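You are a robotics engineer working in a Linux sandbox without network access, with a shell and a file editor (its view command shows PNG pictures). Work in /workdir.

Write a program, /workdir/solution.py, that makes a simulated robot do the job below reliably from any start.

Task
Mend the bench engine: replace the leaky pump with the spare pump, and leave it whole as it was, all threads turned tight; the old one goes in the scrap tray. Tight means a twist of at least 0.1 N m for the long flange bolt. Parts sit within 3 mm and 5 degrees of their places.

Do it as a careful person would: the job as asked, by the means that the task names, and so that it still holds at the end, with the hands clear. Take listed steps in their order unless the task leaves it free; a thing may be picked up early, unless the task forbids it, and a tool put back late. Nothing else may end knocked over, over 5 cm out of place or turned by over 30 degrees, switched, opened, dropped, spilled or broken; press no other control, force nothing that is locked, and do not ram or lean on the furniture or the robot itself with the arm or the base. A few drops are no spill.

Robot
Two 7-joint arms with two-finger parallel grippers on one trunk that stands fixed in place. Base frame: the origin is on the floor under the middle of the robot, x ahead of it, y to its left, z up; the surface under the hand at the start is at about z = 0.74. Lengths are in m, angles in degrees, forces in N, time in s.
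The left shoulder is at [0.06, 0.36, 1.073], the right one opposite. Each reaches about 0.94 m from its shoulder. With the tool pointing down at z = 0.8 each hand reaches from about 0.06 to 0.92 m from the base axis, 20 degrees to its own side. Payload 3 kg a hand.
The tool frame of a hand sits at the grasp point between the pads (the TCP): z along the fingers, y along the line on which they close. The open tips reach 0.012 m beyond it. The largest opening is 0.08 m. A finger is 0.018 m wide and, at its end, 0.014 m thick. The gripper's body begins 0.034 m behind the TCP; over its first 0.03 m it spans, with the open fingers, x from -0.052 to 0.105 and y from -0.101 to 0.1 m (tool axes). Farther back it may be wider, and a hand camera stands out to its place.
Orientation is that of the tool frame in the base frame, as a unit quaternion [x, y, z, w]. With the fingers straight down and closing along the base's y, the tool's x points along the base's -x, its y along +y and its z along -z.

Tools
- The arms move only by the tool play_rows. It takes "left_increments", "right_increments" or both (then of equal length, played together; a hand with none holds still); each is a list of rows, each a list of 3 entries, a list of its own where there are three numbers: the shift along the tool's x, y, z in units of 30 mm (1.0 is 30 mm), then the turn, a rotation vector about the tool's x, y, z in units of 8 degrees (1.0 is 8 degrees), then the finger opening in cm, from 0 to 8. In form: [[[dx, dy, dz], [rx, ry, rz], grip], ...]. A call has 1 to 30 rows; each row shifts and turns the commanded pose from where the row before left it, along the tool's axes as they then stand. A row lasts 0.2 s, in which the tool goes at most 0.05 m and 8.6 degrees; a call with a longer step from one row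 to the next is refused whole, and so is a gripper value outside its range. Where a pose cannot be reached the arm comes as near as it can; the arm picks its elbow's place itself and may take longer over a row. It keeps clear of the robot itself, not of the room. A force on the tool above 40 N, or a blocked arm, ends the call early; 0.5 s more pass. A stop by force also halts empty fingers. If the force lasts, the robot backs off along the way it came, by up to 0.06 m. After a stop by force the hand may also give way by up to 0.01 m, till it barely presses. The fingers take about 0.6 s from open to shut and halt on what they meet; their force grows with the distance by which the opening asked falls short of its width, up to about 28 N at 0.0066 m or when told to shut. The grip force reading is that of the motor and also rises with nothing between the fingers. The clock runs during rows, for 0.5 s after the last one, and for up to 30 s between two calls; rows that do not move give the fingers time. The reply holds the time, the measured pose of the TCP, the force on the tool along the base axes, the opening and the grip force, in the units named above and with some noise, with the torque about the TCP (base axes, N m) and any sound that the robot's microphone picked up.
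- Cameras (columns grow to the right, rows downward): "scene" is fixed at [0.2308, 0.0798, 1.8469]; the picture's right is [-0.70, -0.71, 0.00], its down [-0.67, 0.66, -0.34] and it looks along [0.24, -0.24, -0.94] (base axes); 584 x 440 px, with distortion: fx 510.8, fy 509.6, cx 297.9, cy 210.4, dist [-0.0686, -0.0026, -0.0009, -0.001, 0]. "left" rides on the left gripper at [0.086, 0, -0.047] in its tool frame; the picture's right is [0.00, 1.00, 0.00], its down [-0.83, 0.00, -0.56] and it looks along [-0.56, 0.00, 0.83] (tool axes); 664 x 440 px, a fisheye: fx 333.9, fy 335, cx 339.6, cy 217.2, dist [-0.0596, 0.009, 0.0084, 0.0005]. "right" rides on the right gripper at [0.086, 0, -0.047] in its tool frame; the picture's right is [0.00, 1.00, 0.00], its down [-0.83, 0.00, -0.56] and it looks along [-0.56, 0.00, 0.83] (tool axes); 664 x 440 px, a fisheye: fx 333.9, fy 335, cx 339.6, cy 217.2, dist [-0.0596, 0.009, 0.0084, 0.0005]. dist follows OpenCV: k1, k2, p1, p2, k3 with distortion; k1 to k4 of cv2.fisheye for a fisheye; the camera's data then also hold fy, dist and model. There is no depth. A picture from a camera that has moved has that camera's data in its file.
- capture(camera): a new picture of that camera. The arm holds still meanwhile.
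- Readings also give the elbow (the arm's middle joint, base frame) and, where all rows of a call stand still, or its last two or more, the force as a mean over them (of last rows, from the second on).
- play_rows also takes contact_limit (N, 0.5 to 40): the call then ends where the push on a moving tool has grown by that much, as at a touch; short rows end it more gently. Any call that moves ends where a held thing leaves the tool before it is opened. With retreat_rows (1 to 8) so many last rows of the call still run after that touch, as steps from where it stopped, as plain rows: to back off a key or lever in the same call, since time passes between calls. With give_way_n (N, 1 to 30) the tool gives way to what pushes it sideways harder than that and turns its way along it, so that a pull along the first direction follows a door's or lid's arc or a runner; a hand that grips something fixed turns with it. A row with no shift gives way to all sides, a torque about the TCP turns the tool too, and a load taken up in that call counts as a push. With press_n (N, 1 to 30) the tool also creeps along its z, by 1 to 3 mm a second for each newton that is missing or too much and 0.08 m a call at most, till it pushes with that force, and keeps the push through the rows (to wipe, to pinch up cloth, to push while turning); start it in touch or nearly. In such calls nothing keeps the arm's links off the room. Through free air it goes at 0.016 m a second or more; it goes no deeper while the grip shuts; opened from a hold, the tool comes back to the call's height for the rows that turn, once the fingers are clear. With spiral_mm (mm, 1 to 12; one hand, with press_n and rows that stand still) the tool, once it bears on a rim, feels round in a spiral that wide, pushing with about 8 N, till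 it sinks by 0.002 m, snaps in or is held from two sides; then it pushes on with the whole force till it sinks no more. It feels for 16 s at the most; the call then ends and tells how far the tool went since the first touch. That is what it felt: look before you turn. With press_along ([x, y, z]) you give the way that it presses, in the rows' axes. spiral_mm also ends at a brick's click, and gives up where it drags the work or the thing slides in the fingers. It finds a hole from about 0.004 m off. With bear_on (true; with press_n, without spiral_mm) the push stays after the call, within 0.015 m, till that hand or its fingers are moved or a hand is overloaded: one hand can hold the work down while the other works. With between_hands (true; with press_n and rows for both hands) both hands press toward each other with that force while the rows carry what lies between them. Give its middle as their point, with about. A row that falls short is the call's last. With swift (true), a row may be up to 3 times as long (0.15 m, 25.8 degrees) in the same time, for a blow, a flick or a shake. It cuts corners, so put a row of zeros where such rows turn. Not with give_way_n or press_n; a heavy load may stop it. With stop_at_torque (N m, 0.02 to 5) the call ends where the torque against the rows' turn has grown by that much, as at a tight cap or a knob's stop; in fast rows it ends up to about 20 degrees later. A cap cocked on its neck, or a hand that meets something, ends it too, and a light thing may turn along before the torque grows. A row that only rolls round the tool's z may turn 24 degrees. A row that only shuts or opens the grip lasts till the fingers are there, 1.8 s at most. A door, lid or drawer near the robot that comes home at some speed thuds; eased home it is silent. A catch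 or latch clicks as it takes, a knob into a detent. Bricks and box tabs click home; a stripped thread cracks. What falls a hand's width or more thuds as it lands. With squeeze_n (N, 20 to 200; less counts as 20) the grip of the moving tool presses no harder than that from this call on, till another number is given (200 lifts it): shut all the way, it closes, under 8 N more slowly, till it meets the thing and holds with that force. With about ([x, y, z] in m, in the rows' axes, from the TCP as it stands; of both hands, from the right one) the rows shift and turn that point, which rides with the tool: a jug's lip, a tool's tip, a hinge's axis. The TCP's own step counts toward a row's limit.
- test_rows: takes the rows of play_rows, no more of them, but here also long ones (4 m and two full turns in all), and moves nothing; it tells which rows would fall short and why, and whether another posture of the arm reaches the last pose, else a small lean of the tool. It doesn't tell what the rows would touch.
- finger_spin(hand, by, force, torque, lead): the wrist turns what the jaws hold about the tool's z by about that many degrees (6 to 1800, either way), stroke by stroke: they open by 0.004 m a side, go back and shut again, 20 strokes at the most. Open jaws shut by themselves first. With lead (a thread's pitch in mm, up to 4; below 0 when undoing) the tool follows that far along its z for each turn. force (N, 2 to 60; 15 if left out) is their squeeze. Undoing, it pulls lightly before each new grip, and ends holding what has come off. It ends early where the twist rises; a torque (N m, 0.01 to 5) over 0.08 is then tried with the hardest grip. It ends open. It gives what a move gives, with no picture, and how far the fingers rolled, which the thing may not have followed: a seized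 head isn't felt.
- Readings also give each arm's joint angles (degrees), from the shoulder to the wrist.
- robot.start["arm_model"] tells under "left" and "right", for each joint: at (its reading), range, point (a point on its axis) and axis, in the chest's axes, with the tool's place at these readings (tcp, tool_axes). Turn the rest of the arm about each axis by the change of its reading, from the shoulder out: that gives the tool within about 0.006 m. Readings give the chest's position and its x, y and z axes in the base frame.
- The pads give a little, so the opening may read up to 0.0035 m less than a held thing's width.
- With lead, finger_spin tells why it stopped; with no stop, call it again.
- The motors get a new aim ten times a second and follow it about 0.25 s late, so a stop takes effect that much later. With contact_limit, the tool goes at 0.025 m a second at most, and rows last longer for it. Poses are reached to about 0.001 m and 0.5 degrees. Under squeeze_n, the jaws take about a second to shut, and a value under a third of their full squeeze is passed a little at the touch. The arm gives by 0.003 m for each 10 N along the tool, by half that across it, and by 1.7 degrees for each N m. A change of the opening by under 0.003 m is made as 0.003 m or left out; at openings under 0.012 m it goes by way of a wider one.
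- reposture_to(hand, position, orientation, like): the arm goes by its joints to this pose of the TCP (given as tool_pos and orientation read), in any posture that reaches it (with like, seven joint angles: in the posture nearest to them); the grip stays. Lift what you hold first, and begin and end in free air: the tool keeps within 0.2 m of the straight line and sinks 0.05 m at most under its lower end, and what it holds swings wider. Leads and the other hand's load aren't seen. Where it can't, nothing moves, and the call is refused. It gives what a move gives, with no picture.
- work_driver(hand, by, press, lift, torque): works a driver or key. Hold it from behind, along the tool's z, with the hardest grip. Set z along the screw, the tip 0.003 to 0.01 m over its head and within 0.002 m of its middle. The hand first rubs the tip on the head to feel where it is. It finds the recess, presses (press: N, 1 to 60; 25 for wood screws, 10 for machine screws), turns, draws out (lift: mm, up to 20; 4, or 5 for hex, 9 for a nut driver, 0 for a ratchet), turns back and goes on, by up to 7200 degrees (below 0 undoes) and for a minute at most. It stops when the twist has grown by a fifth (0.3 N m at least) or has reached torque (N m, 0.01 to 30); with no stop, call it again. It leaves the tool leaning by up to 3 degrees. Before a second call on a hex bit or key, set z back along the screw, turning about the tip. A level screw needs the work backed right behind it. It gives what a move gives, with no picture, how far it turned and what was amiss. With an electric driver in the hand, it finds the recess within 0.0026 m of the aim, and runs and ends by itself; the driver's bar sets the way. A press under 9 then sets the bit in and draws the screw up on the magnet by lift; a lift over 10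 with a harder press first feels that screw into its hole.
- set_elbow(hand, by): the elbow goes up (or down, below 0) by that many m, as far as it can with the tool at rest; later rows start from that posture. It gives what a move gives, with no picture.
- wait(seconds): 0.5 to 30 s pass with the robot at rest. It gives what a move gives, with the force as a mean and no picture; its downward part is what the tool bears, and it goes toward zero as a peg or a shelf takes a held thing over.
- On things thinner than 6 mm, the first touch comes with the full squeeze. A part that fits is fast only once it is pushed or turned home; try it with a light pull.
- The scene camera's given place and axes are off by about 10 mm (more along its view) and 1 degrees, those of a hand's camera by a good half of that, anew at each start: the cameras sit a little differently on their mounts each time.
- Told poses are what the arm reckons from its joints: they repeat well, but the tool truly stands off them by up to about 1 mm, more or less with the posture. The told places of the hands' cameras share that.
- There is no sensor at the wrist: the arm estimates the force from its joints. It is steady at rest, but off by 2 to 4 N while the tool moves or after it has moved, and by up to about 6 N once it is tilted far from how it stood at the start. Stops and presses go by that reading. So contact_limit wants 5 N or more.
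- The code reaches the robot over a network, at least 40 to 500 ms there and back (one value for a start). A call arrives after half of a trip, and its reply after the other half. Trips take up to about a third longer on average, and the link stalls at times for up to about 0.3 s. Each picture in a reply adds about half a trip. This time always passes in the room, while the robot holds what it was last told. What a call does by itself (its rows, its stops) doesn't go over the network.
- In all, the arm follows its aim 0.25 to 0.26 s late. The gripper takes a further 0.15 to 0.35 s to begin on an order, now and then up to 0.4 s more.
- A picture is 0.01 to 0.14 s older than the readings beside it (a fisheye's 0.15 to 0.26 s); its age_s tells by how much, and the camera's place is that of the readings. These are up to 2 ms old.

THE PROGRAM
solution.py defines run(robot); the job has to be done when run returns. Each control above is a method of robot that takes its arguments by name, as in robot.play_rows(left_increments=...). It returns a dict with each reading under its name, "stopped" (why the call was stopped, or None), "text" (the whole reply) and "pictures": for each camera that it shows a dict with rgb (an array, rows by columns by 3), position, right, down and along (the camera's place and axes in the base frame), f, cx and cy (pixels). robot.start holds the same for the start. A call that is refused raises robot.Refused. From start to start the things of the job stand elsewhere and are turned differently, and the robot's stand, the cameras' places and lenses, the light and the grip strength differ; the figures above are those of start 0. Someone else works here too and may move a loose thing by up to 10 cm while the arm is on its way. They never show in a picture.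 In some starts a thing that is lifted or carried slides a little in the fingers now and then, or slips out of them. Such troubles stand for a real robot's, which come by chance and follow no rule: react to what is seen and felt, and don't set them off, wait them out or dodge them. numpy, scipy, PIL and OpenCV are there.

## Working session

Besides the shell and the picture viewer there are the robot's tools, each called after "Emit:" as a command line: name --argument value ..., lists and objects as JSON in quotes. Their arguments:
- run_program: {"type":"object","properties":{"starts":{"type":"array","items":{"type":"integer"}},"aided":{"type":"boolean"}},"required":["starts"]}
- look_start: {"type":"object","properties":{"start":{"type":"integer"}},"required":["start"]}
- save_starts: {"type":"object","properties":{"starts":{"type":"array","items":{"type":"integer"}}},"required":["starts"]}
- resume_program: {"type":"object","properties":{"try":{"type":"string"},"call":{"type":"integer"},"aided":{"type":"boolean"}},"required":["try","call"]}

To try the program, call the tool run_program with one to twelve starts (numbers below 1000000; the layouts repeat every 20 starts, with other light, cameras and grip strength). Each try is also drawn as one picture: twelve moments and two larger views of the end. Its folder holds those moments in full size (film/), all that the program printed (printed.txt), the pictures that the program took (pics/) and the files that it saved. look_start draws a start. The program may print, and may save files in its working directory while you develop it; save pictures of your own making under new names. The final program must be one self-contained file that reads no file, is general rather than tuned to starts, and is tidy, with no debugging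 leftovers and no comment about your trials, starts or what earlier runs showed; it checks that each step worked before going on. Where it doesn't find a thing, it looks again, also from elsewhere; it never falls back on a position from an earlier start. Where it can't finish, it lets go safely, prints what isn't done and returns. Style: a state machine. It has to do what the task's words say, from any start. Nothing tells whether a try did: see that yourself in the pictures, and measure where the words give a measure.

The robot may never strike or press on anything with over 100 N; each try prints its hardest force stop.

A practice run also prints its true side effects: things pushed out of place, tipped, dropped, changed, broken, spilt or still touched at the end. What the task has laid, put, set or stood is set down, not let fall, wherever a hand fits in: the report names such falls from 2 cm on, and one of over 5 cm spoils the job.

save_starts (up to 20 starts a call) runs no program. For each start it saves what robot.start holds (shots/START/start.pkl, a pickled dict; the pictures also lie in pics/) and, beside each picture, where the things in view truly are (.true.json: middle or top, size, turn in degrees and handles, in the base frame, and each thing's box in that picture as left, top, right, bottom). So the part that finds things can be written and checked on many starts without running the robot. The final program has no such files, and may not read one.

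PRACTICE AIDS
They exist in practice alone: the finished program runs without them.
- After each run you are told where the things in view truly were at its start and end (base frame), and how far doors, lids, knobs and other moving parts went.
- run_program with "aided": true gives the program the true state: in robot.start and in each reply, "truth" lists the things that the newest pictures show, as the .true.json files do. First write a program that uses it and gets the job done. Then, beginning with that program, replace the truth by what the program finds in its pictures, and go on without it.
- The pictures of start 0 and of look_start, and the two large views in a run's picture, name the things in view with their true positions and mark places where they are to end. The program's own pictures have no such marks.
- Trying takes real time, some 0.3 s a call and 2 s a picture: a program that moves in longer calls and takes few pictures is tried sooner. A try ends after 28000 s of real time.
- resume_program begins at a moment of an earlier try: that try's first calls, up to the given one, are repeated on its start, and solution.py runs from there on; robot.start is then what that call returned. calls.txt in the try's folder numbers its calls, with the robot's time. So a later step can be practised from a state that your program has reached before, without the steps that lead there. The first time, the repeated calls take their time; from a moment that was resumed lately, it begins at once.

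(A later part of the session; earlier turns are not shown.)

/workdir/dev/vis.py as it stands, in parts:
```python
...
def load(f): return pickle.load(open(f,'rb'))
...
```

```bash
cd /workdir; ls; ls src dev runs | head -100; cat build.sh; wc -l src/*
```

```text
__pycache__
build.sh
dev
pics
runs
shots
solution.py
src
start0
dev:
cam.py
corr0.npy
e1.py
e10.py
e11.py
e12.py
e13.py
e14.py
e2.py
e3.py
e4.py
e5.py
e6.py
e7.py
e8.py
e9.py
lib0.py
mont.py
mounts014.pkl
t1.py
t10.py
t2.py
t3.py
t4.py
t5.py
t6.py
t7.py
t8.py
t9.py
vis.py

runs:
002_start0
003_start0
004_start0
005_start0
005_start1
006_start0
007_start0
008_start0
009_start0
010_start0
011_start0
012_start0
013_start0
014_start1
014_start11
014_start13
014_start14
014_start15
014_start17
014_start2
014_start3
014_start4
014_start5
014_start7
014_start9
015_start26
015_start28
015_start30
015_start32
015_start36
015_start38
015_start39
015_start41
015_start43
015_start47
015_start54
015_start7
016_start0
016_start1
016_start13
016_start15
017_start1
017_start13
017_start15
017_start7
018_start13
018_start7
018_start9

src:
dev_e15.py
dev_log.py
p0_head.py
p1_vision.py
p2_arm.py
p3_job.py
#!/bin/sh
cd /workdir/src; cat p0_head.py p1_vision.py p2_arm.py p3_job.py "$@" > ../solution.py; python3 -m py_compile ../solution.py && wc -l ../solution.py
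   18 src/dev_e15.py
   31 src/dev_log.py
   55 src/p0_head.py
  185 src/p1_vision.py
  137 src/p2_arm.py
  502 src/p3_job.py
  928 total
```

```bash
cd /workdir; cat src/p0_head.py src/p2_arm.py
```

```text
"""Replace the bench engine's leaky pump by the spare one.

The right hand undoes the three flange bolts with its fingers and stands each, with its spacer, in
the rack. The left hand takes the leaky pump to the scrap tray. The right hand sets the spare pump
on the shaft, puts spacers and bolts back and turns the bolts tight. Lengths are in m, angles in
degrees, forces in N.
"""
from dataclasses import dataclass

import cv2
import numpy as np
from scipy.optimize import least_squares
from scipy.spatial.transform import Rotation

# Heights in the base frame.
BOARD, TRAY_FLOOR, TRAY_RIM, RACK_TOP, POST_TOP = 0.752, 0.756, 0.782, 0.791, 0.907
CLEAR = 1.11                # from here up the tool, with a bolt hanging from it, passes over all
PUMP_CLEAR = 1.065          # the same with a pump in the hand, over the bare engine

# A pump: x runs from its shaft to its long ear, z up from its foot.
PLUG_HEIGHT, FITTING_HEIGHT, PUMP_GRIP_HEIGHT = 0.1133, 0.098, 0.0955
PUMP_WIDTH, PUMP_REACH = 0.044, 0.115
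BRASS_FITTING, BLACK_FITTINGS = (-0.066, 0.026), ((-0.064, 0.0), (-0.073, -0.025))

# A bolt and its spacer; drops are of the tool, from where shut fingers touch the tight bolt's head.
HEAD_TOUCH, HEAD_DROP, SPACER_DROP = 0.991, 0.004, 0.0205
THREAD_PITCH, THREAD_LENGTH = 0.00125, 0.0075
SPACER_WIDTH, SPACER_GRIP_HEIGHT, BOLT_OVERHANG = 0.0175, 0.048, 0.0245

TRAY_SIDE = 0.255
CAMERA_ON_TOOL = np.array([0.086, 0.0, -0.047])
LEFT_REST = (0.42, 0.54, 1.2)

# Finger openings in cm.
ROUND_HEAD, ROUND_SPACER, ROUND_PUMP = 2.15, 2.8, 6.6


@dataclass
class Pattern:
    """Three like spots, in the axes of the thing that bears them."""
    spots: tuple
    radius: float
    shade: str
    least: float            # the contrast that each spot has at the least


PLUGS = Pattern(((-0.016, 0), (0.006, 0), (0.028, 0)), 0.0077, 'brass', 0.1)
RACK_HOLES = Pattern(((-0.045, 0), (0, 0), (0.045, 0)), 0.005, 'dark', 0.25)
POST_HOLES = Pattern(((-0.05, -0.075), (-0.05, 0.075), (0.1, 0)), 0.004, 'dark', 0.25)


class Trouble(Exception):
    """The job can't go on."""


# ---------------------------------------------------------------- moving

NOTHING = [0.0, 0.0, 0.0]


def tool_axes(yaw, pitch=0.0):
    """Fingers down; at yaw 0 they close along y and the camera looks ahead."""
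    return Rotation.from_euler('ZY', [yaw, 180 + pitch], degrees=True).as_matrix()


def roll_rows(deg, grip, most=24.0):
    """Rows that roll the tool, counterclockwise as seen from above."""
    count = int(np.ceil(abs(deg) / most))
    return [[NOTHING, [0.0, 0.0, -deg / count / 8], grip]] * count


class Arm:
    """One arm, moved in the base frame."""

    def __init__(self, robot, hand):
        self.robot, self.hand, self.reply = robot, hand, robot.start
        self.grip = min(8.0, 100 * self.width)
        self.aim, self.aim_axes = self.pos, self.axes
        self.load = None        # where and at what yaw the thing in the hand was taken

    def reading(self, name):
        return self.reply[f'{self.hand}_{name}']

    @property
    def pos(self):
        return np.array(self.reading('tool_pos'))

    @property
    def axes(self):
        return Rotation.from_quat(self.reading('orientation')).as_matrix()

    @property
    def width(self):
        return self.reading('gripper_width')

    @property
    def yaw(self):
        """In the range that the wrist covers without winding up."""
        return wrap(np.degrees(np.arctan2(-self.aim_axes[0, 1], self.aim_axes[1, 1])) - 60) + 60

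    def holds(self, width, slack):
        return abs(self.width - width) < slack and self.reading('grip_force') > 10

    def play(self, rows, **limits):
        """Plays the rows; tells whether they ran to their end."""
        self.reply = self.robot.play_rows(**{f'{self.hand}_increments': rows}, **limits)
        self.grip = rows[-1][2]
        if self.reply['stopped']:
            self.aim, self.aim_axes = self.pos, self.axes
            return False
        for shift, turn, _ in rows:
            self.aim = self.aim + self.aim_axes @ shift * 0.03
            self.aim_axes = self.aim_axes @ Rotation.from_rotvec(np.multiply(turn, 8), degrees=True).as_matrix()
        # The joints stick a little, so only a larger miss counts as a drift of the aim.
        miss = Rotation.from_matrix(self.axes.T @ self.aim_axes).as_rotvec()
        self.aim = self.pos + np.clip(self.aim - self.pos, -0.0006, 0.0006)
        self.aim_axes = self.axes @ Rotation.from_rotvec(np.clip(miss, -0.005, 0.005)).as_matrix()
        return True

    def jaws(self, opening):
        there = self.grip == opening and abs(100 * self.width - opening) < 0.15
        if not (there or self.play([[NOTHING, NOTHING, opening]])):
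            self.play([[NOTHING, NOTHING, opening]])

    def move(self, pos, yaw=None, pitch=0.0, step=0.04, **limits):
        """Goes along a straight line; tells whether nothing stopped it."""
        yaw0, pitch0 = self.yaw, np.degrees(np.arcsin(self.aim_axes[2, 0]))
        yaw = yaw0 if yaw is None else wrap(yaw - 60) + 60
        way, axes, rows = pos - self.aim, self.aim_axes, []
        count = int(np.ceil(max(np.linalg.norm(way) / step, np.hypot(yaw - yaw0, pitch - pitch0) / 7.5, 1)))
        for part in np.arange(1, count + 1) / count:
            ahead = tool_axes(yaw0 + part * (yaw - yaw0), pitch0 + part * (pitch - pitch0))
            turn = Rotation.from_matrix(axes.T @ ahead).as_rotvec(degrees=True)
            rows.append([(axes.T @ way / count / 0.03).tolist(), (turn / 8).tolist(), self.grip])
            axes = ahead
        return all(self.play(rows[i:i + 30], **limits) for i in range(0, count, 30))

    def rise(self, by, **how):
        return self.move(self.aim + [0, 0, by], **how)

    def travel(self, pos, yaw, pitch=0.0, clear=CLEAR, step=0.04):
        """Goes up, over and down; tells whether nothing stopped it."""
        if self.pos[2] < clear - 0.02 and not self.move(at(self.aim, clear), step=step):
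            return False
        if not self.move(at(pos, max(pos[2], clear)), yaw, pitch, step):
            return False
        return pos[2] > clear - 0.002 or self.move(pos, yaw, pitch, min(step, 0.025))

    def settle(self, pos, yaw):
        """Makes good what the last move missed; tells whether the tool is there."""
        for _ in range(2):
            if np.linalg.norm(self.pos - pos) > 0.0009 or abs(wrap(self.yaw - yaw)) > 0.5:
                self.move(pos, yaw, step=0.01, contact_limit=12)
        return np.linalg.norm(self.pos - pos) < 0.004

    def hover(self, pos, yaw, opening):
        """Brings the empty fingers, at that opening, to pos from above."""
        if gap(self.pos, pos) > 0.012:
            self.travel(at(pos, CLEAR), yaw)
        elif self.pos[2] < pos[2] - 0.002:
            self.move(at(self.aim, pos[2]), step=0.02)
        self.jaws(opening)
        if not (self.move(pos, yaw, step=0.025) and self.settle(pos, yaw)):
            raise Trouble(f'the {self.hand} hand cannot get to {np.round(pos, 3)}')

    def lower(self, z, push=6, step=0.003):
        """Goes straight down to z or to a touch, and gives the height reached.

        The force reading is rough, so a touch counts only when a second try gets no further.
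        """
        for _ in range(6):
            before = self.pos[2]
            if self.move(at(self.aim, z), step=step, contact_limit=push) or before - self.pos[2] < 0.001:
                break
            if self.pos[2] < z + 0.001:
                break
        return self.pos[2]

    def put_back(self):
        """Sets what is in the hand down where it was taken, and lets go."""
        pos, yaw = self.load
        if self.width > 0.005 and self.reading('grip_force') > 10:
            if gap(self.pos, pos) > 0.004:
                self.travel(pos + [0, 0, 0.05], yaw, step=0.02)
            self.lower(pos[2] - 0.003, push=10)
        self.release()

    def release(self):
        self.jaws(ROUND_PUMP if self.width > 0.035 else ROUND_SPACER)
        self.load = None
```

```bash
cd /workdir; cat src/p3_job.py
```

```text
# ---------------------------------------------------------------- the job

@dataclass
class Bolt:
    """A flange bolt with its spacer. Yaws are the hand's, from the engine's."""
    name: str
    post: tuple
    grip_yaw: float         # at which the hand's body clears the pump when the fingers reach the spacer
    sweep: float            # how far the fingers can roll about yaw 90 beside the pump
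    hole: tuple
    tight: float = None     # the height at which shut fingers touch its head when it is tight
    top: float = None       # the same, as last felt
    parked: np.ndarray = None
    stage: str = 'in the leaky pump'


class Job:
    """The state machine: each state does one step, checks it and gives the next state."""

    def __init__(self, robot):
        self.robot = robot
        self.left, self.right = Arm(robot, 'left'), Arm(robot, 'right')
        self.mount = np.zeros(6)
        self.engine = self.rack = self.tray = self.spare = self.pump = None
        self.bolts = [Bolt('right', POST_HOLES.spots[0], 90, 60, RACK_HOLES.spots[0]),
                      Bolt('left', POST_HOLES.spots[1], 90, 60, RACK_HOLES.spots[1]),
                      Bolt('front', POST_HOLES.spots[2], 180, 120, RACK_HOLES.spots[2])]
        self.bolt = self.bolts[0]
        self.scrapped = self.fitted = False
        self.tries = {}

    def run(self):
        state = self.find_engine
        try:
            while state:
                state = state()
        except (Trouble, self.robot.Refused) as trouble:
            self.give_up(trouble)

    def again(self, state, why, most=4):
        """The state to try once more, unless that has failed too often."""
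        self.tries[why] = self.tries.get(why, 0) + 1
        if self.tries[why] > most:
            raise Trouble(why)
        print(f'Trying again: {why}.')
        return state

    def next_bolt(self, stage):
        """Turns to the first bolt at that stage; tells whether there is one."""
        waiting = [bolt for bolt in self.bolts if bolt.stage == stage]
        if waiting:
            self.bolt = waiting[0]
        return bool(waiting)

    # ---- looking

    def capture(self):
        self.robot.wait(seconds=0.5)
        return Picture(self.robot.capture(camera='right')['pictures']['right'], self.mount)

    def look(self, target, yaw=0.0, pitch=0.0, slant=24.0, distance=0.2):
        """A picture of the target, seen at that slant from the vertical."""
        sight = at(heading(yaw) * np.sin(np.radians(slant)), -np.cos(np.radians(slant)))
        pos = target - sight * distance - tool_axes(yaw, pitch) @ CAMERA_ON_TOOL
        if not self.right.travel(at(pos, max(pos[2], CLEAR - 0.01)), yaw, pitch, clear=CLEAR - 0.01):
            raise Trouble('the right hand was blocked on its way')
        return self.capture()

    def search(self, what, find, near, z, distance):
        """Looks from one place after another till find(picture, near) gives the thing."""
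        for shift in ((0, 0), (0, -0.12), (0, 0.12), (-0.1, 0), (0.1, 0)):
            for yaw, slant in ((0, 24), (90, 30)):
                found = find(self.look(at(near + shift, z), yaw, 0, slant, distance), near + shift)
                if found:
                    return found
        raise Trouble(f'{what} is not to be seen')

    def see_engine_pump(self, near, distance=0.2):
        return self.search('the pump on the engine', lambda picture, xy: find_pump(picture, xy, 0.22, POST_TOP),
                           near, POST_TOP + PLUG_HEIGHT, distance)

    def see_spare(self):
        near = self.spare.xy if self.spare else self.engine.world((0.04, -0.33))
        self.spare = self.search('the spare pump', lambda picture, xy: find_pump(picture, xy, 0.18, BOARD),
                                 near, BOARD + PLUG_HEIGHT, 0.3)

    def see_bare_engine(self):
        """Finds the posts, which the pump hides, and the tray beside them."""
        def find(picture, xy):
            holes = find_spots(picture, POST_HOLES, at(xy, POST_TOP), 0.12, self.engine.yaw + np.array([-45, 45]))
            self.tray = find_tray(picture, self.tray.xy, 0.12) or self.tray
            return holes is not None and fit_place(POST_HOLES.spots, holes)

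        seen = self.search('the bare engine', find, self.engine.xy, POST_TOP, 0.28)
        if gap(seen.xy, self.engine.xy) > 0.002 or abs(seen.yaw - self.engine.yaw) > 1:
            self.engine = seen

    # ---- states: finding the things

    def find_engine(self):
        if not self.left.travel(np.array(LEFT_REST), 0):
            raise Trouble('the left hand was blocked on its way')
        self.engine = self.see_engine_pump(np.array([0.52, 0.0]), 0.28)
        return self.survey

    def survey(self):
        """Sees pump and rack from several sides, which also tells how the camera sits."""
        def find_rack(picture, xy):
            holes = find_spots(picture, RACK_HOLES, at(xy, RACK_TOP), 0.2, self.engine.yaw + np.array([0, 180]))
            return holes is not None and fit_place(RACK_HOLES.spots, holes)

        plug_level = POST_TOP + PLUG_HEIGHT
        views = ((0, 0, 24, 0.2), (90, 20, 24, 0.2), (180, 0, 24, 0.14), (90, -15, 34, 0.16))
        pictures = [self.look(at(self.engine.xy, plug_level), *view) for view in views]
        beside = self.engine.world((0, -0.22))
        rack = self.search('the rack', find_rack, beside, RACK_TOP, 0.35)
        pictures.append(self.look(at(rack.xy, RACK_TOP), 0, 0, 19, 0.35))
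        things, sightings = [(PLUGS, self.engine, plug_level), (RACK_HOLES, rack, RACK_TOP)], []
        for k, (pattern, place, z) in enumerate(things):
            for picture in pictures[:len(views) + k]:
                spots = find_spots(picture, pattern, at(place.xy, z), 0.035, place.yaw + np.array([-10, 10]))
                if spots is not None:
                    sightings.append((picture, k, picture.project(spots)))
        seen = [k for _, k, _ in sightings]
        if seen.count(0) < 3 or seen.count(1) < 2:
            return self.again(self.find_engine, 'pump and rack were not seen from enough sides')
        mount, places, misfit = calibrate(sightings, things)
        if misfit > 0.8:
            return self.again(self.find_engine, 'the views of pump and rack disagree')
        self.mount, (self.engine, self.rack) = mount, places
        self.tray = self.search('the scrap tray', lambda picture, xy: find_tray(picture, xy, 0.2),
                                self.engine.world((0.04, 0.15)), TRAY_RIM, 0.4)
        return self.check_rack

    def rack_room(self, spare):
        """The room between a spare pump at that place and fingers at the rack's holes."""
        fingers = [(hole + along, across) for hole, _ in RACK_HOLES.spots
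                   for along in (-0.011, 0.011) for across in np.linspace(-0.04, 0.04, 9)]
        x, y = spare.local(self.rack.world(fingers)).T
        fittings = np.hypot(np.maximum(abs(x + 0.043) - 0.043, 0), np.maximum(abs(y) - 0.04, 0))
        return min(fittings.min(), np.hypot(x, y).min() - 0.052)

    def check_rack(self):
        self.see_spare()
        return self.feel_bolt if self.rack_room(self.spare) > 0.012 else self.shift_spare

    def shift_spare(self):
        """Stands the spare pump further from the rack."""
        if not self.take_spare_up(0.012):
            return self.again(self.check_rack, 'the spare pump could not be shifted')
        aside = Place(self.spare.xy, self.spare.yaw)
        while self.rack_room(aside) < 0.025:
            aside.xy = aside.xy + 0.005 * heading(self.rack.yaw - 90)
        if self.right.move(at(aside.xy, self.right.aim[2]), step=0.005, contact_limit=12):
            self.right.load = at(aside.xy, self.right.load[0][2]), self.right.load[1]
        self.right.put_back()
        self.right.rise(0.05)
        return self.again(self.check_rack, 'the spare pump stood in the way at the rack', 6)

    # ---- handling bolts

    def post(self):
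        return self.engine.world(self.bolt.post)

    def touch_head(self, xy, yaw, lowest, highest):
        """The height at which shut fingers touch a bolt's head, or None if they find none."""
        arm = self.right
        arm.hover(at(xy, highest + 0.004), yaw, 0.0)
        height = arm.lower(lowest - 0.005, step=0.0025)
        arm.rise(0.005)
        return height if height > lowest - 0.003 else None

    def feel_thread(self):
        """How far the bolt stands above tight."""
        bolt = self.bolt
        highest = (bolt.top if bolt.top and bolt.stage == 'started' else bolt.tight + THREAD_LENGTH) + 0.001
        bolt.top = self.touch_head(self.post(), self.engine.yaw + 90, bolt.tight, highest)
        if bolt.top is None:
            raise Trouble(f'the {bolt.name} bolt is not in its place')
        return bolt.top - bolt.tight

    def straddle_head(self, yaw):
        arm = self.right
        arm.hover(at(self.post(), self.bolt.top + 0.004), yaw, ROUND_HEAD)
        arm.lower(self.bolt.top - HEAD_DROP, push=8)

    def turn_bolt(self, turns):
        """Turns the bolt stroke by stroke, out for turns above 0; the fingers follow the thread."""
        arm, bolt = self.right, self.bolt
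        sweep = np.sign(turns) * bolt.sweep
        yaw = self.engine.yaw + 90 - sweep / 2
        stroke = ([[NOTHING, NOTHING, 0.0]] + roll_rows(sweep, 0.0)
                  + [[NOTHING, NOTHING, ROUND_HEAD]] + roll_rows(-sweep, ROUND_HEAD))
        strokes, per_call = int(np.ceil(360 * turns / sweep)), 30 // len(stroke)
        self.straddle_head(yaw)
        for done in range(0, strokes, per_call):
            top = bolt.top + THREAD_PITCH * done * sweep / 360
            arm.settle(at(self.post(), np.clip(top, bolt.tight, bolt.tight + THREAD_LENGTH) - HEAD_DROP), yaw)
            if not arm.play(stroke * min(per_call, strokes - done)):
                arm.jaws(ROUND_HEAD)

    def resists(self):
        """One slow stroke inward; tells whether the head stood still, so that its corners wedged the jaws apart."""
        arm = self.right
        yaw = self.engine.yaw + 120
        arm.move(at(self.post(), self.bolt.tight - HEAD_DROP), yaw, step=0.003, contact_limit=12)
        arm.settle(at(self.post(), self.bolt.tight - HEAD_DROP), yaw)
        arm.jaws(0.0)
        widths = [arm.width]
        for _ in range(4):
            arm.play(roll_rows(-15, 0.0, 5))
            widths.append(arm.width)
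        arm.jaws(ROUND_HEAD)
        self.widths = widths
        return np.ptp(widths) > 0.0005

    def take_spacer_up(self, pos, yaw):
        """Lifts a spacer with the bolt that hangs in it; tells whether both are in the hand."""
        arm = self.right
        arm.hover(pos + [0, 0, 0.035], yaw, ROUND_SPACER)
        if arm.lower(pos[2], push=8, step=0.004) > pos[2] + 0.003:
            arm.rise(0.03)
            return False
        arm.settle(pos, yaw)
        arm.jaws(0.0)
        arm.load = arm.pos, yaw
        if self.has_spacer() and arm.rise(0.05, step=0.004, contact_limit=10) and self.has_spacer():
            return True
        arm.put_back()
        arm.rise(0.03)
        return False

    def has_spacer(self):
        return self.right.holds(SPACER_WIDTH, 0.0013)

    def stand_spacer(self, xy, yaw, surface):
        """Carries the spacer over a hole, lowers the bolt into it and lets go; gives the tool's place."""
        arm = self.right
        level = surface + SPACER_GRIP_HEIGHT
        above = at(xy, level + BOLT_OVERHANG + 0.012)
        if not (arm.travel(above, yaw) and arm.settle(above, yaw) and self.has_spacer()):
            arm.put_back()
            return None
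        if arm.lower(level - 0.008, step=0.0025) > level + 0.012:
            arm.rise(0.02)
            arm.put_back()
            return None
        pos = arm.pos
        arm.release()
        return pos

    def stir_spacer(self, pos, yaw, radius):
        """Moves a standing spacer round a small circle, so that its bolt finds the hole."""
        arm = self.right
        arm.hover(pos + [0, 0, 0.05], yaw, ROUND_SPACER)
        arm.lower(pos[2], push=8)
        arm.jaws(0.0)
        for angle in range(0, 361, 45):
            arm.move(at(pos[:2] + radius * heading(angle), pos[2] + 0.003), contact_limit=8)
        arm.move(pos + [0, 0, 0.003], contact_limit=8)
        arm.lower(pos[2] - 0.003)
        arm.release()

    def hangs_in_hole(self, pos, yaw, expected):
        """Tells whether the bolt in the spacer at pos went down to the expected height; helps it if not."""
        for radius in (0.0015, 0.003, 0.0045, None):
            top = self.touch_head(pos[:2], yaw, expected, expected + BOLT_OVERHANG + 0.002)
            if top is None or top < expected + 0.004:
                return top is not None
            if radius:
                self.stir_spacer(pos, yaw, radius)
        return False

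    # ---- states: taking the bolts out

    def feel_bolt(self):
        bolt = self.bolt
        seen = self.see_engine_pump(self.engine.xy)
        if gap(seen.xy, self.engine.xy) > 0.003:
            self.engine = seen
            return self.again(self.survey, 'the engine has moved')
        if bolt.tight is None:
            top = self.touch_head(self.post(), self.engine.yaw + 90, HEAD_TOUCH, HEAD_TOUCH + 0.004)
            if top is None:
                return self.again(self.find_engine, f'the {bolt.name} bolt was not felt')
            bolt.tight = bolt.top = top
        else:
            self.feel_thread()
        return self.undo_bolt

    def undo_bolt(self):
        bolt = self.bolt
        self.turn_bolt(max(bolt.tight + THREAD_LENGTH - bolt.top, 0) / THREAD_PITCH + 0.6)
        if self.feel_thread() < THREAD_LENGTH - 0.0012:
            return self.again(self.undo_bolt, f'the {bolt.name} bolt is not out of its thread')
        return self.lift_bolt

    def lift_bolt(self):
        bolt = self.bolt
        if not self.take_spacer_up(at(self.post(), bolt.tight - SPACER_DROP), self.engine.yaw + bolt.grip_yaw):
            return self.again(self.feel_bolt, f'the {bolt.name} bolt did not come out with its spacer')
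        return self.park_bolt

    def park_bolt(self):
        bolt = self.bolt
        bolt.parked = self.stand_spacer(self.rack.world(bolt.hole), self.rack.yaw, RACK_TOP)
        if bolt.parked is None:
            return self.again(self.check_rack, f'the {bolt.name} bolt did not get to the rack')
        bolt.stage = 'in the rack'
        if not self.hangs_in_hole(bolt.parked, self.rack.yaw, RACK_TOP + SPACER_GRIP_HEIGHT + SPACER_DROP):
            raise Trouble(f'the {bolt.name} bolt does not stand in the rack')
        return self.check_rack if self.next_bolt('in the leaky pump') else self.lift_leaky

    # ---- handling pumps

    def take_pump_up(self, arm, xy, yaw, foot, by):
        """Grips the head of a pump from just above it and lifts; tells whether the pump came along."""
        grip = at(xy, foot + PUMP_GRIP_HEIGHT)
        arm.hover(grip + [0, 0, 0.04], yaw, ROUND_PUMP)
        if arm.lower(grip[2], push=8, step=0.005) < grip[2] + 0.003:
            arm.jaws(0.0)
            arm.load = arm.pos, yaw
            if arm.holds(PUMP_WIDTH, 0.002) and arm.rise(by + 0.006, step=0.006) and self.has_pump(arm):
                return True
            arm.put_back()
        arm.jaws(ROUND_PUMP)
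        arm.rise(0.05)
        return False

    def has_pump(self, arm):
        return arm.holds(PUMP_WIDTH, 0.002) and arm.reading('force')[2] < -9

    def take_spare_up(self, by):
        """Looks again from close by, as the spare pump may have been moved, and lifts it."""
        arm = self.right
        yaw = wrap(self.spare.yaw - 80, 180) + 80
        arm.jaws(ROUND_PUMP)
        if not arm.travel(at(self.spare.xy, BOARD + PUMP_GRIP_HEIGHT + 0.07), yaw):
            return False
        seen = find_pump(self.capture(), self.spare.xy, 0.01, BOARD)
        if seen is None:
            before = self.spare
            self.see_spare()
            if gap(before.xy, self.spare.xy) > 0.003 or abs(wrap(before.yaw - self.spare.yaw)) > 3:
                return False
            arm.travel(at(self.spare.xy, BOARD + PUMP_GRIP_HEIGHT + 0.07), yaw)
        else:
            self.spare = Place(seen.xy, self.spare.yaw + wrap(seen.yaw - self.spare.yaw, 180))
        return self.take_pump_up(arm, self.spare.xy, yaw + wrap(self.spare.yaw - yaw, 180), BOARD, by)

    def rest_right(self):
        self.right.travel(at(self.engine.world((-0.05, -0.3)), CLEAR + 0.04), 0)

    # ---- states: changing the pump

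    def lift_leaky(self):
        self.pump = self.see_engine_pump(self.engine.xy)
        self.rest_right()
        if not self.take_pump_up(self.left, self.pump.xy, self.pump.yaw, POST_TOP, 0.06):
            self.left.travel(np.array(LEFT_REST), 0)
            return self.again(self.lift_leaky, 'the leaky pump did not come off')
        return self.scrap_leaky

    def scrap_leaky(self):
        arm, level = self.left, TRAY_FLOOR + PUMP_GRIP_HEIGHT

        def go_over_tray(z):
            return arm.travel(at(self.tray.world((-0.016, 0)), z), self.tray.yaw, clear=PUMP_CLEAR, step=0.02)

        if go_over_tray(PUMP_CLEAR):
            self.see_bare_engine()
        if self.has_pump(arm) and go_over_tray(level + 0.04) and self.has_pump(arm):
            if arm.lower(level - 0.012, push=10) > level + 0.01:
                arm.move(at(arm.aim, PUMP_CLEAR), step=0.02)
                return self.again(self.scrap_leaky, 'the leaky pump met something above the floor of the tray')
        elif self.has_pump(arm):
            return self.again(self.scrap_leaky, 'the way to the tray was blocked')
        arm.release()
        arm.travel(np.array(LEFT_REST), 0)
        return self.check_scrap

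    def check_scrap(self):
        def find(picture, xy):
            self.tray = find_tray(picture, self.tray.xy, 0.12) or self.tray
            return find_pump(picture, xy, 0.2, TRAY_FLOOR)

        self.pump = self.search('the leaky pump', find, self.tray.xy + [0, -0.12], TRAY_FLOOR + PLUG_HEIGHT, 0.3)
        self.scrapped = abs(self.tray.local(self.pump.world(POST_HOLES.spots))).max() < TRAY_SIDE / 2 - 0.008
        if self.scrapped:
            return self.lift_spare
        self.rest_right()
        yaw = wrap(self.pump.yaw, 180)
        lifted = self.take_pump_up(self.left, self.pump.xy, yaw, TRAY_FLOOR, 0.06)
        return self.again(self.scrap_leaky if lifted else self.check_scrap, 'the leaky pump is not in the tray')

    def lift_spare(self):
        self.see_bare_engine()
        self.see_spare()
        if not self.take_spare_up(0.06):
            return self.again(self.lift_spare, 'the spare pump did not come up', 6)
        return self.fit_spare

    def fit_spare(self):
        arm, level = self.right, POST_TOP + PUMP_GRIP_HEIGHT
        yaw = self.engine.yaw + (0 if abs(wrap(arm.load[1] - self.spare.yaw)) < 90 else 180)
        above = at(self.engine.xy, level + 0.045)
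        if arm.travel(above, yaw, clear=PUMP_CLEAR, step=0.02) and arm.settle(above, yaw) and self.has_pump(arm):
            if arm.lower(level - 0.012, push=12) < level + 0.012:
                arm.release()
                arm.rise(0.05)
                return self.align_spare
            arm.move(at(arm.aim, PUMP_CLEAR), step=0.006)
        arm.put_back()
        arm.rise(0.05)
        return self.again(self.lift_spare, 'the spare pump did not go onto the shaft')

    def align_spare(self):
        """Turns the pump on its shaft till its ears lie over the posts."""
        arm = self.right
        self.pump = self.see_engine_pump(self.engine.xy)
        skew = wrap(self.pump.yaw - self.engine.yaw)
        self.fitted = gap(self.pump.xy, self.engine.xy) < 0.0025 and abs(skew) < 0.6
        if self.fitted:
            return self.fetch_bolt
        grip = at(self.engine.xy, POST_TOP + PUMP_GRIP_HEIGHT)
        arm.hover(grip + [0, 0, 0.045], self.pump.yaw, ROUND_PUMP)
        arm.lower(grip[2], push=8, step=0.005)
        arm.jaws(0.0)
        if arm.holds(PUMP_WIDTH, 0.002):
            arm.rise(0.004)
            for swing in (2, -2, 0):
                arm.move(at(self.engine.xy, arm.aim[2]), self.engine.yaw + swing)
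            arm.lower(grip[2] - 0.008, push=10)
        arm.release()
        arm.rise(0.05)
        return self.again(self.align_spare, 'the spare pump does not sit square on the engine')

    # ---- states: putting the bolts in

    def fetch_bolt(self):
        self.next_bolt('in the rack')
        if not self.take_spacer_up(self.bolt.parked, self.rack.yaw):
            return self.again(self.fetch_bolt, f'the {self.bolt.name} bolt did not come out of the rack')
        return self.insert_bolt

    def insert_bolt(self):
        bolt = self.bolt
        yaw = self.engine.yaw + bolt.grip_yaw
        pos = self.stand_spacer(self.post(), yaw, bolt.tight - SPACER_DROP - SPACER_GRIP_HEIGHT)
        if pos is None:
            return self.again(self.align_spare, f'the {bolt.name} bolt did not go into the pump')
        bolt.stage = 'loose in the spare pump'
        if not self.hangs_in_hole(pos, yaw, bolt.tight + THREAD_LENGTH):
            raise Trouble(f'the {bolt.name} bolt does not stand in the pump')
        bolt.top = bolt.tight + THREAD_LENGTH
        return self.start_bolt

    def start_bolt(self):
        bolt = self.bolt
        self.turn_bolt(-2)
        if self.feel_thread() > THREAD_LENGTH - 0.0012:
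            return self.again(self.start_bolt, f'the {bolt.name} bolt does not take its thread')
        bolt.stage = 'started'
        if self.next_bolt('in the rack'):
            return self.fetch_bolt
        self.bolt = bolt
        return self.tighten_bolt

    def tighten_bolt(self):
        bolt = self.bolt
        self.turn_bolt(-max(bolt.top - bolt.tight, 0.0001) / THREAD_PITCH)
        in_a_row = 0
        for _ in range(8):
            in_a_row = in_a_row + 1 if self.resists() else 0
            if in_a_row == 3:
                break
        if self.feel_thread() > 0.0012 or in_a_row < 3:
            return self.again(self.tighten_bolt, f'the {bolt.name} bolt is not tight')
        bolt.stage = 'tight'
        return self.tighten_bolt if self.next_bolt('started') else self.withdraw

    # ---- the end

    def withdraw(self):
        self.rest_right()
        self.right.jaws(8.0)
        print('Done: the spare pump is on, its bolts are tight and the leaky pump is in the scrap tray.')

    def give_up(self, why):
        for arm in (self.left, self.right):
            if arm.load:
                arm.put_back()
            arm.jaws(max(arm.grip, ROUND_SPACER))
            arm.move(at(arm.aim, max(arm.aim[2], CLEAR + 0.04)))
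        undone = [f'the {bolt.name} bolt is {bolt.stage}' for bolt in self.bolts if bolt.stage != 'tight']
        undone += ['the leaky pump is not in the scrap tray'] * (not self.scrapped)
        undone += ['the spare pump is not on the engine'] * (not self.fitted)
        print(f'Stopped, as {why}. Not done: {"; ".join(undone)}.')


def run(robot):
    Job(robot).run()
```

```bash
cd /workdir; cat src/p1_vision.py; cat src/dev_log.py 2>/dev/null || cat dev_log.py; cat src/dev_e15.py 2>/dev/null
```

```text
# ---------------------------------------------------------------- geometry

def heading(deg):
    return np.array([np.cos(np.radians(deg)), np.sin(np.radians(deg))])


def at(xy, z):
    return np.array([xy[0], xy[1], z], float)


def wrap(deg, period=360.0):
    return (deg + period / 2) % period - period / 2


def gap(a, b):
    """Level distance."""
    return float(np.hypot(a[0] - b[0], a[1] - b[1]))


@dataclass
class Place:
    """Where a thing stands and how it is turned."""
    xy: np.ndarray
    yaw: float

    def axes(self):
        return np.array([heading(self.yaw), heading(self.yaw + 90)])

    def world(self, local):
        return self.xy + np.asarray(local) @ self.axes()

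    def local(self, world):
        return (np.asarray(world)[..., :2] - self.xy) @ self.axes().T

    def points(self, local, z):
        return np.array([at(p, z) for p in self.world(local)])


def fit_place(local, seen):
    """The place that carries the local points nearest to the seen ones."""
    local, seen = np.asarray(local), np.asarray(seen)[:, :2]
    cross = (local - local.mean(0)).T @ (seen - seen.mean(0))
    yaw = np.degrees(np.arctan2(cross[0, 1] - cross[1, 0], np.trace(cross)))
    return Place(seen.mean(0) - Place(np.zeros(2), yaw).world(local.mean(0)), yaw)


# ---------------------------------------------------------------- seeing

class Picture:
    """A picture of a hand camera; mount is the camera's shift and turn off its told place."""

    def __init__(self, data, mount):
        self.data, self.mount = data, mount
        u, _, vt = np.linalg.svd(np.column_stack([data['right'], data['down'], data['along']]))
        self.told_axes = u @ vt
        logs = np.log(cv2.GaussianBlur(data['rgb'].astype(np.float32), (0, 0), 0.7) + 8)
        red, green, blue = np.moveaxis(logs, -1, 0)
        self.shades = {'brass': np.minimum(red, green) - blue, 'red': red - np.maximum(green, blue), 'dark': -red}

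    def project(self, points):
        data = self.data
        eye = np.array(data['position']) + self.told_axes @ self.mount[:3]
        rays = (np.asarray(points) - eye) @ self.told_axes @ Rotation.from_rotvec(self.mount[3:]).as_matrix()
        radial = np.hypot(rays[..., 0], rays[..., 1]) + 1e-12
        angle = np.minimum(np.arctan2(radial, rays[..., 2]), 1.5)
        scale = angle * np.polyval([*data['dist'][::-1], 1.0], angle ** 2) / radial
        return rays[..., :2] * scale[..., None] * [data['f'], data['fy']] + [data['cx'], data['cy']]

    def plan(self, shade, centre, half, step):
        """A shade of the picture laid onto the level plane through centre, and each cell's place."""
        ticks = np.arange(-round(half / step), round(half / step) + 1) * step
        cells = centre + np.stack(np.meshgrid(ticks, ticks, [0.0], indexing='ij'), -1)[:, :, 0]
        pixels = self.project(cells).astype(np.float32)
        return cv2.remap(self.shades[shade], pixels, None, cv2.INTER_LINEAR, borderMode=cv2.BORDER_REPLICATE), cells

    def mean(self, shade, point, half=0.005):
        return float(self.plan(shade, point, half, half / 5)[0].mean())


def spot_contrast(plan, radius):
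    """By how much a disc of that radius, in cells, outdoes the highest quarter of its rim."""
    reach = int(np.ceil(1.75 * radius))
    a, b = np.mgrid[-reach:reach + 1, -reach:reach + 1]
    off = np.hypot(a, b) / radius

    def mean(mask):
        return cv2.filter2D(plan, -1, (mask / mask.sum()).astype(np.float32))

    quarters = (a >= abs(b), -a >= abs(b), b >= abs(a), -b >= abs(a))
    return mean(off <= 0.75) - np.max([mean(q & (abs(off - 1.5) <= 0.25)) for q in quarters], 0)


def spot_middle(picture, pattern, guess):
    """The middle of the round spot near guess, or None if there is no clean one."""
    step = pattern.radius / 20
    plan, cells = picture.plan(pattern.shade, guess, 2.2 * pattern.radius, step)
    off = np.linalg.norm(cells - guess, axis=-1) / pattern.radius
    level = (np.median(plan[off < 0.6]) + np.median(plan[abs(off - 1.6) < 0.2])) / 2
    mask = cv2.morphologyEx((plan > level).astype(np.uint8), cv2.MORPH_OPEN, np.ones((5, 5)))
    labels = cv2.connectedComponents(mask)[1]
    core = labels[(off < 0.6) & (labels > 0)]
    if not len(core):
        return None
    spot = cells[labels == np.bincount(core).argmax()]
    area = len(spot) * step ** 2 / (np.pi * pattern.radius ** 2)
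    narrow, wide = np.sqrt(np.linalg.eigvalsh(np.cov(spot[:, :2].T)))
    return spot.mean(0) if 0.45 < area < 1.9 and wide < 1.6 * narrow else None


def find_spots(picture, pattern, centre, half, yaws):
    """The pattern's spots on the level of centre, within half of it and at one of the yaws, or None."""
    step = pattern.radius / 4
    reach = np.linalg.norm(pattern.spots, axis=1).max()
    plan, cells = picture.plan(pattern.shade, centre, half + reach + 2 * pattern.radius, step)
    contrast = spot_contrast(plan, 4)
    margin = int(np.ceil(reach / step))
    size = len(plan) - 2 * margin
    best, guesses = pattern.least, None
    for yaw in np.arange(*yaws, np.degrees(step / reach)):
        shifts = margin + np.round(Place(np.zeros(2), yaw).world(pattern.spots) / step).astype(int)
        score = np.min([contrast[i:i + size, j:j + size] for i, j in shifts], 0)
        cell = np.unravel_index(score.argmax(), score.shape)
        if score[cell] > best:
            best, guesses = score[cell], [cells[tuple(cell + shift)] for shift in shifts]
    if guesses is None:
        return None
    spots = [spot_middle(picture, pattern, guess) for guess in guesses]
    if any(spot is None for spot in spots):
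        return None
    misfit = fit_place(pattern.spots, spots).local(spots) - pattern.spots
    return np.array(spots) if abs(misfit).max() < 0.003 else None


def find_pump(picture, near, half, foot):
    """The place of a pump that stands at that height, or None. Its fittings tell its back."""
    plugs = find_spots(picture, PLUGS, at(near, foot + PLUG_HEIGHT), half, (0, 180))
    if plugs is None:
        return None

    def likeness(place):
        brass, *black = place.points([BRASS_FITTING, *BLACK_FITTINGS], foot + FITTING_HEIGHT)
        return 2 * picture.mean('brass', brass) + np.mean([picture.mean('dark', p) for p in black])

    return max((fit_place(PLUGS.spots, row) for row in (plugs, plugs[::-1])), key=likeness)


def find_tray(picture, near, half):
    """The place of the red tray, or None."""
    step = 0.003
    plan, cells = picture.plan('red', at(near, TRAY_RIM), half + 0.2, step)
    red = (plan > 0.5).astype(np.float32)
    offsets = np.stack(np.mgrid[-60:61, -60:61], -1) * step
    best, place = 0.45, None
    for yaw in np.arange(-45, 45, 3.0):
        out = abs(Place(np.zeros(2), yaw).local(offsets)).max(-1) - TRAY_SIDE / 2
        inside, outside = (out <= 0) & (out > -0.02), (out > 0) & (out < 0.02)
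        score = cv2.filter2D(red, -1, (inside / inside.sum() - outside / outside.sum()).astype(np.float32))
        cell = np.unravel_index(score.argmax(), score.shape)
        if score[cell] > best:
            best, place = score[cell], Place(cells[cell][:2], yaw)
    return place


def calibrate(sightings, things):
    """Fits the camera's mount and the things' places to the spots seen from many sides.

    things: (pattern, rough place, height); sightings: (picture, number of the thing, pixels).
    Gives the mount, the places and the typical misfit in pixels.
    """
    def places(x):
        return [Place(p[:2], np.degrees(p[3])) for p in x[6:].reshape(-1, 4)]

    def misfit(x):
        heights = x[8::4]
        errors = [x[:6] * 40, (heights - [z for _, _, z in things]) * 300]
        for picture, k, pixels in sightings:
            picture.mount = x[:6]
            errors.append(picture.project(places(x)[k].points(things[k][0].spots, heights[k])) - pixels)
        return np.concatenate([np.ravel(e) for e in errors])

    rough = [[*place.xy, z, np.radians(place.yaw)] for _, place, z in things]
    fit = least_squares(misfit, np.r_[np.zeros(6), np.ravel(rough)], x_scale=0.01, loss='soft_l1', f_scale=0.5)
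    return fit.x[:6], places(fit.x), float(np.percentile(abs(fit.fun), 80))




# ---- dev logging
import time as _time, pickle as _pickle
np.set_printoptions(suppress=True, precision=4, linewidth=200)
_T0 = _time.time(); _LOG = open('log.txt', 'w'); _J = {}
def _log(*a): print(*a, file=_LOG, flush=True)
_play = Arm.play
def _play2(self, rows, **kw):
    ok = _play(self, rows, **kw); r = self.reply; _J['t'] = r['time_s']
    e = Rotation.from_matrix(self.axes @ tool_axes(0).T).as_euler('xyz', degrees=True).round(1)
    _log(f"  [{r['time_s']:.0f}] {self.hand[0]} n{len(rows)} {kw.get('contact_limit', '')} p{self.pos} e{e} F{self.reading('force')} w{self.width} g{self.reading('grip_force')}", (r['stopped'] or '')[:75], 'REACH' if 'reach' in r['text'] else '')
    return ok
Arm.play = _play2
def _truth(job):
    tr = job.robot.capture(camera='right').get('truth') if 'truth' in job.robot.start else None
    for o in tr or []:
        if any(n in o['name'] for n in ('pump', 'spacer', 'bolt')) and 'leaflet' not in o['name']:
            s = f"{o['name']} {o['centre']} {o['yaw']} {o['tilt']}"
            if s not in _J: _J[s] = 1; _log('     T', s)
def _wrap(name, truth):
    f = getattr(Job, name)
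    def g(self, *a, **k):
        _log(f"{name} {self.bolt.name} t={_J.get('t', 0):.0f} real={_time.time() - _T0:.0f}")
        out = f(self, *a, **k)
        _log(f"{name} ->", getattr(out, '__name__', out), *( [self.widths] if name == 'resists' else []), *([self.engine, self.rack, self.mount, self.tray] if name == 'survey' else []), *([self.pump] if name == 'align_spare' else []))
        if truth: _truth(self)
        return out
    g.__name__ = name; setattr(Job, name, g)
for _n in 'find_engine survey check_rack shift_spare feel_bolt undo_bolt lift_bolt park_bolt lift_leaky scrap_leaky check_scrap lift_spare fit_spare align_spare fetch_bolt insert_bolt start_bolt tighten_bolt touch_head resists stir_spacer stand_spacer'.split():
    _wrap(_n, _n in ('survey', 'undo_bolt', 'lift_bolt', 'park_bolt', 'lift_spare', 'fit_spare', 'fetch_bolt', 'insert_bolt', 'start_bolt', 'tighten_bolt', 'stand_spacer'))
def run(robot):
    np.set_printoptions(suppress=True, precision=3, linewidth=200)
    o = [o for o in robot.start['truth'] if o['name'] == 'leaky pump'][0]; S = Place(np.array([o['centre'][0] - 0.016, o['centre'][1]]), 0)
    L, R = Arm(robot, 'left'), Arm(robot, 'right')
    L.travel(np.array(LEFT_REST), 0)
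    def show(t): print(t, int(R.reply['time_s']), R.pos, np.round(R.reading('elbow'), 2), np.round(R.reading('joint angles')).astype(int), (R.reply['stopped'] or '')[:150])
    def el(by):
        try:
            R.reply = robot.set_elbow(hand='right', by=by); R.aim, R.aim_axes = R.pos, R.axes; show('elbow')
            return [l for l in R.reply['text'].split('\n') if not l.startswith(('left_', 'right_', 'time_s', 'chest'))]
        except robot.Refused as e: print('refused', e)
    show('start'); R.jaws(2.8)
    for k in range(2):
        R.travel(at(S.world((0.1, 0)), 1.03), 180); show('A180')
        R.travel(at(S.world((-0.05, 0.075)), 1.03), 90); show('B90')
        R.travel(at(S.world((-0.084, -0.17)), CLEAR), 90); show('over')
        if k: print(el(0.3)); el(0.3)
        R.travel(at(S.world((-0.084, -0.17)), 0.875), 90); show('rack')
```

```bash
cd /workdir; ls runs/017_start13 runs/017_start13/film runs/018_start13; cat runs/018_start13/printed.txt; grep -n "blocked" runs/017_start13/log.txt | head; python3 -c "
import pickle
s=pickle.load(open('shots/13/start.pkl','rb'))
import json
print(json.dumps(s['arm_model']['right'],indent=0)[:3000].replace('\n',' '))
"
```

```text
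runs/017_start13:
calls.txt
film
film.png
log.txt
pics
printed.txt
solution.py

runs/017_start13/film:
00_0s.png
01_37s.png
02_62s.png
03_114s.png
04_172s.png
05_245s.png
06_309s.png
07_438s.png
08_612s.png
09_797s.png
10_887s.png
11_1030s.png

runs/018_start13:
calls.txt
film
film.png
pics
printed.txt
solution.py
start 0 [ 0.393 -0.41   1.198] [-0.08 -0.36  1.37] [ -3 -41  -4 137  -3  84  -6] 
A180 13 [ 0.515 -0.16   1.029] [ 0.11 -0.35  1.4 ] [  41   -6  -17  132   -2   54 -154] 
B90 20 [ 0.364 -0.085  1.03 ] [ 0.03 -0.38  1.4 ] [ 36 -21   6 147   2  54 -50] 
over 24 [ 0.331 -0.33   1.11 ] [-0.13 -0.46  1.32] [ 23 -56 -13 157 -11  78 -72] 
rack 30 [ 0.33  -0.33   0.875] [-0.05 -0.1   1.23] [ -50  -62   80  172   76   64 -131] 
A180 38 [ 0.515 -0.16   1.03 ] [ 0.06 -0.2   1.35] [ -59  -30   77  130   34   62 -181] 
B90 44 [ 0.364 -0.085  1.03 ] [-0.11 -0.12  1.21] [-39 -70  67 142  60  88 -95] 
over 48 [ 0.329 -0.33   1.109] [-0.1  -0.14  1.25] [ -44  -70   36  155   34   90 -120] 
elbow 50 [ 0.33 -0.33  1.11] [-0.15 -0.33  1.32] [ -4 -55   8 158   7  77 -91] 
['right hand out of reach, approached as far as the arm can: row 1']
elbow 52 [ 0.33 -0.33  1.11] [-0.15 -0.33  1.32] [ -4 -55   8 158   7  77 -91] 
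rack 56 [ 0.33  -0.331  0.875] [-0.04 -0.15  1.3 ] [ -45  -48   72  173   67   50 -126] 
248:  [624] r n18 6 p[ 0.3319 -0.3301  0.8513] e[-0.6 -0.4 89.8] F[1.7, 1.7, -1.4] w0.0174 g22.9 stopped in row 12 (right hand): the arm was blocked (forearm on something o 
249:  [626] r n9 6 p[ 0.3321 -0.3297  0.8509] e[-0.5 -0.6 89.6] F[1.4, 1.2, -1.8] w0.0174 g23.0 stopped in row 2 (right hand): the arm was blocked (forearm on something ou 
440:  [979] r n9 8 p[ 0.3322 -0.3292  0.8521] e[ 0.1  0.2 89.6] F[2.8, 0.5, 0.5] w0.0279 g0.0 stopped in row 9 (right hand): the arm was blocked (forearm on something ou 
445:  [986] r n2 10 p[ 0.3326 -0.3305  0.8502] e[ 0.1 -0.4 89.6] F[1.5, 0.7, 1.0] w0.0153 g23.1 stopped in row 2 (right hand): the arm was blocked (forearm on something ou 
{ "at": [ -3.0, -40.65, -4.07, 137.08, -2.68, 83.53, -5.76 ], "range": [ [ -164.0, 164.0 ], [ -99.0, 99.0 ], [ -164.0, 164.0 ], [ 6.0, 174.0 ], [ -164.0, 164.0 ], [ -33.0, 179.0 ], [ -209.0, 119.0 ] ], "point": [ [ 0.06, -0.36, 0.0 ], [ 0.06, -0.36, 0.0 ], [ -0.1456, -0.3492, 0.2397 ], [ -0.0835, -0.3583, 0.2934 ], [ 0.3049, -0.4016, 0.3318 ], [ 0.3049, -0.4016, 0.3318 ], [ 0.3924, -0.4105, 0.2248 ] ], "axis": [ [ 0.0, 0.0, 1.0 ], [ 0.0524, 0.9986, 0.0 ], [ -0.6506, 0.0341, 0.7587 ], [ 0.106, 0.9933, 0.0462 ], [ 0.9885, -0.1002, -0.113 ], [ 0.1008, 0.9949, -0.0003 ], [ -0.0004, -0.0003, -1.0 ] ], "slides": [ false, false, false, false, false, false, false ], "tcp": [ 0.3924, -0.4105, 0.1248 ], "tool_axes": [ [ -1.0, 0.0006, 0.0004 ], [ 0.0006, 1.0, -0.0003 ], [ -0.0004, -0.0003, -1.0 ] ] }
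```

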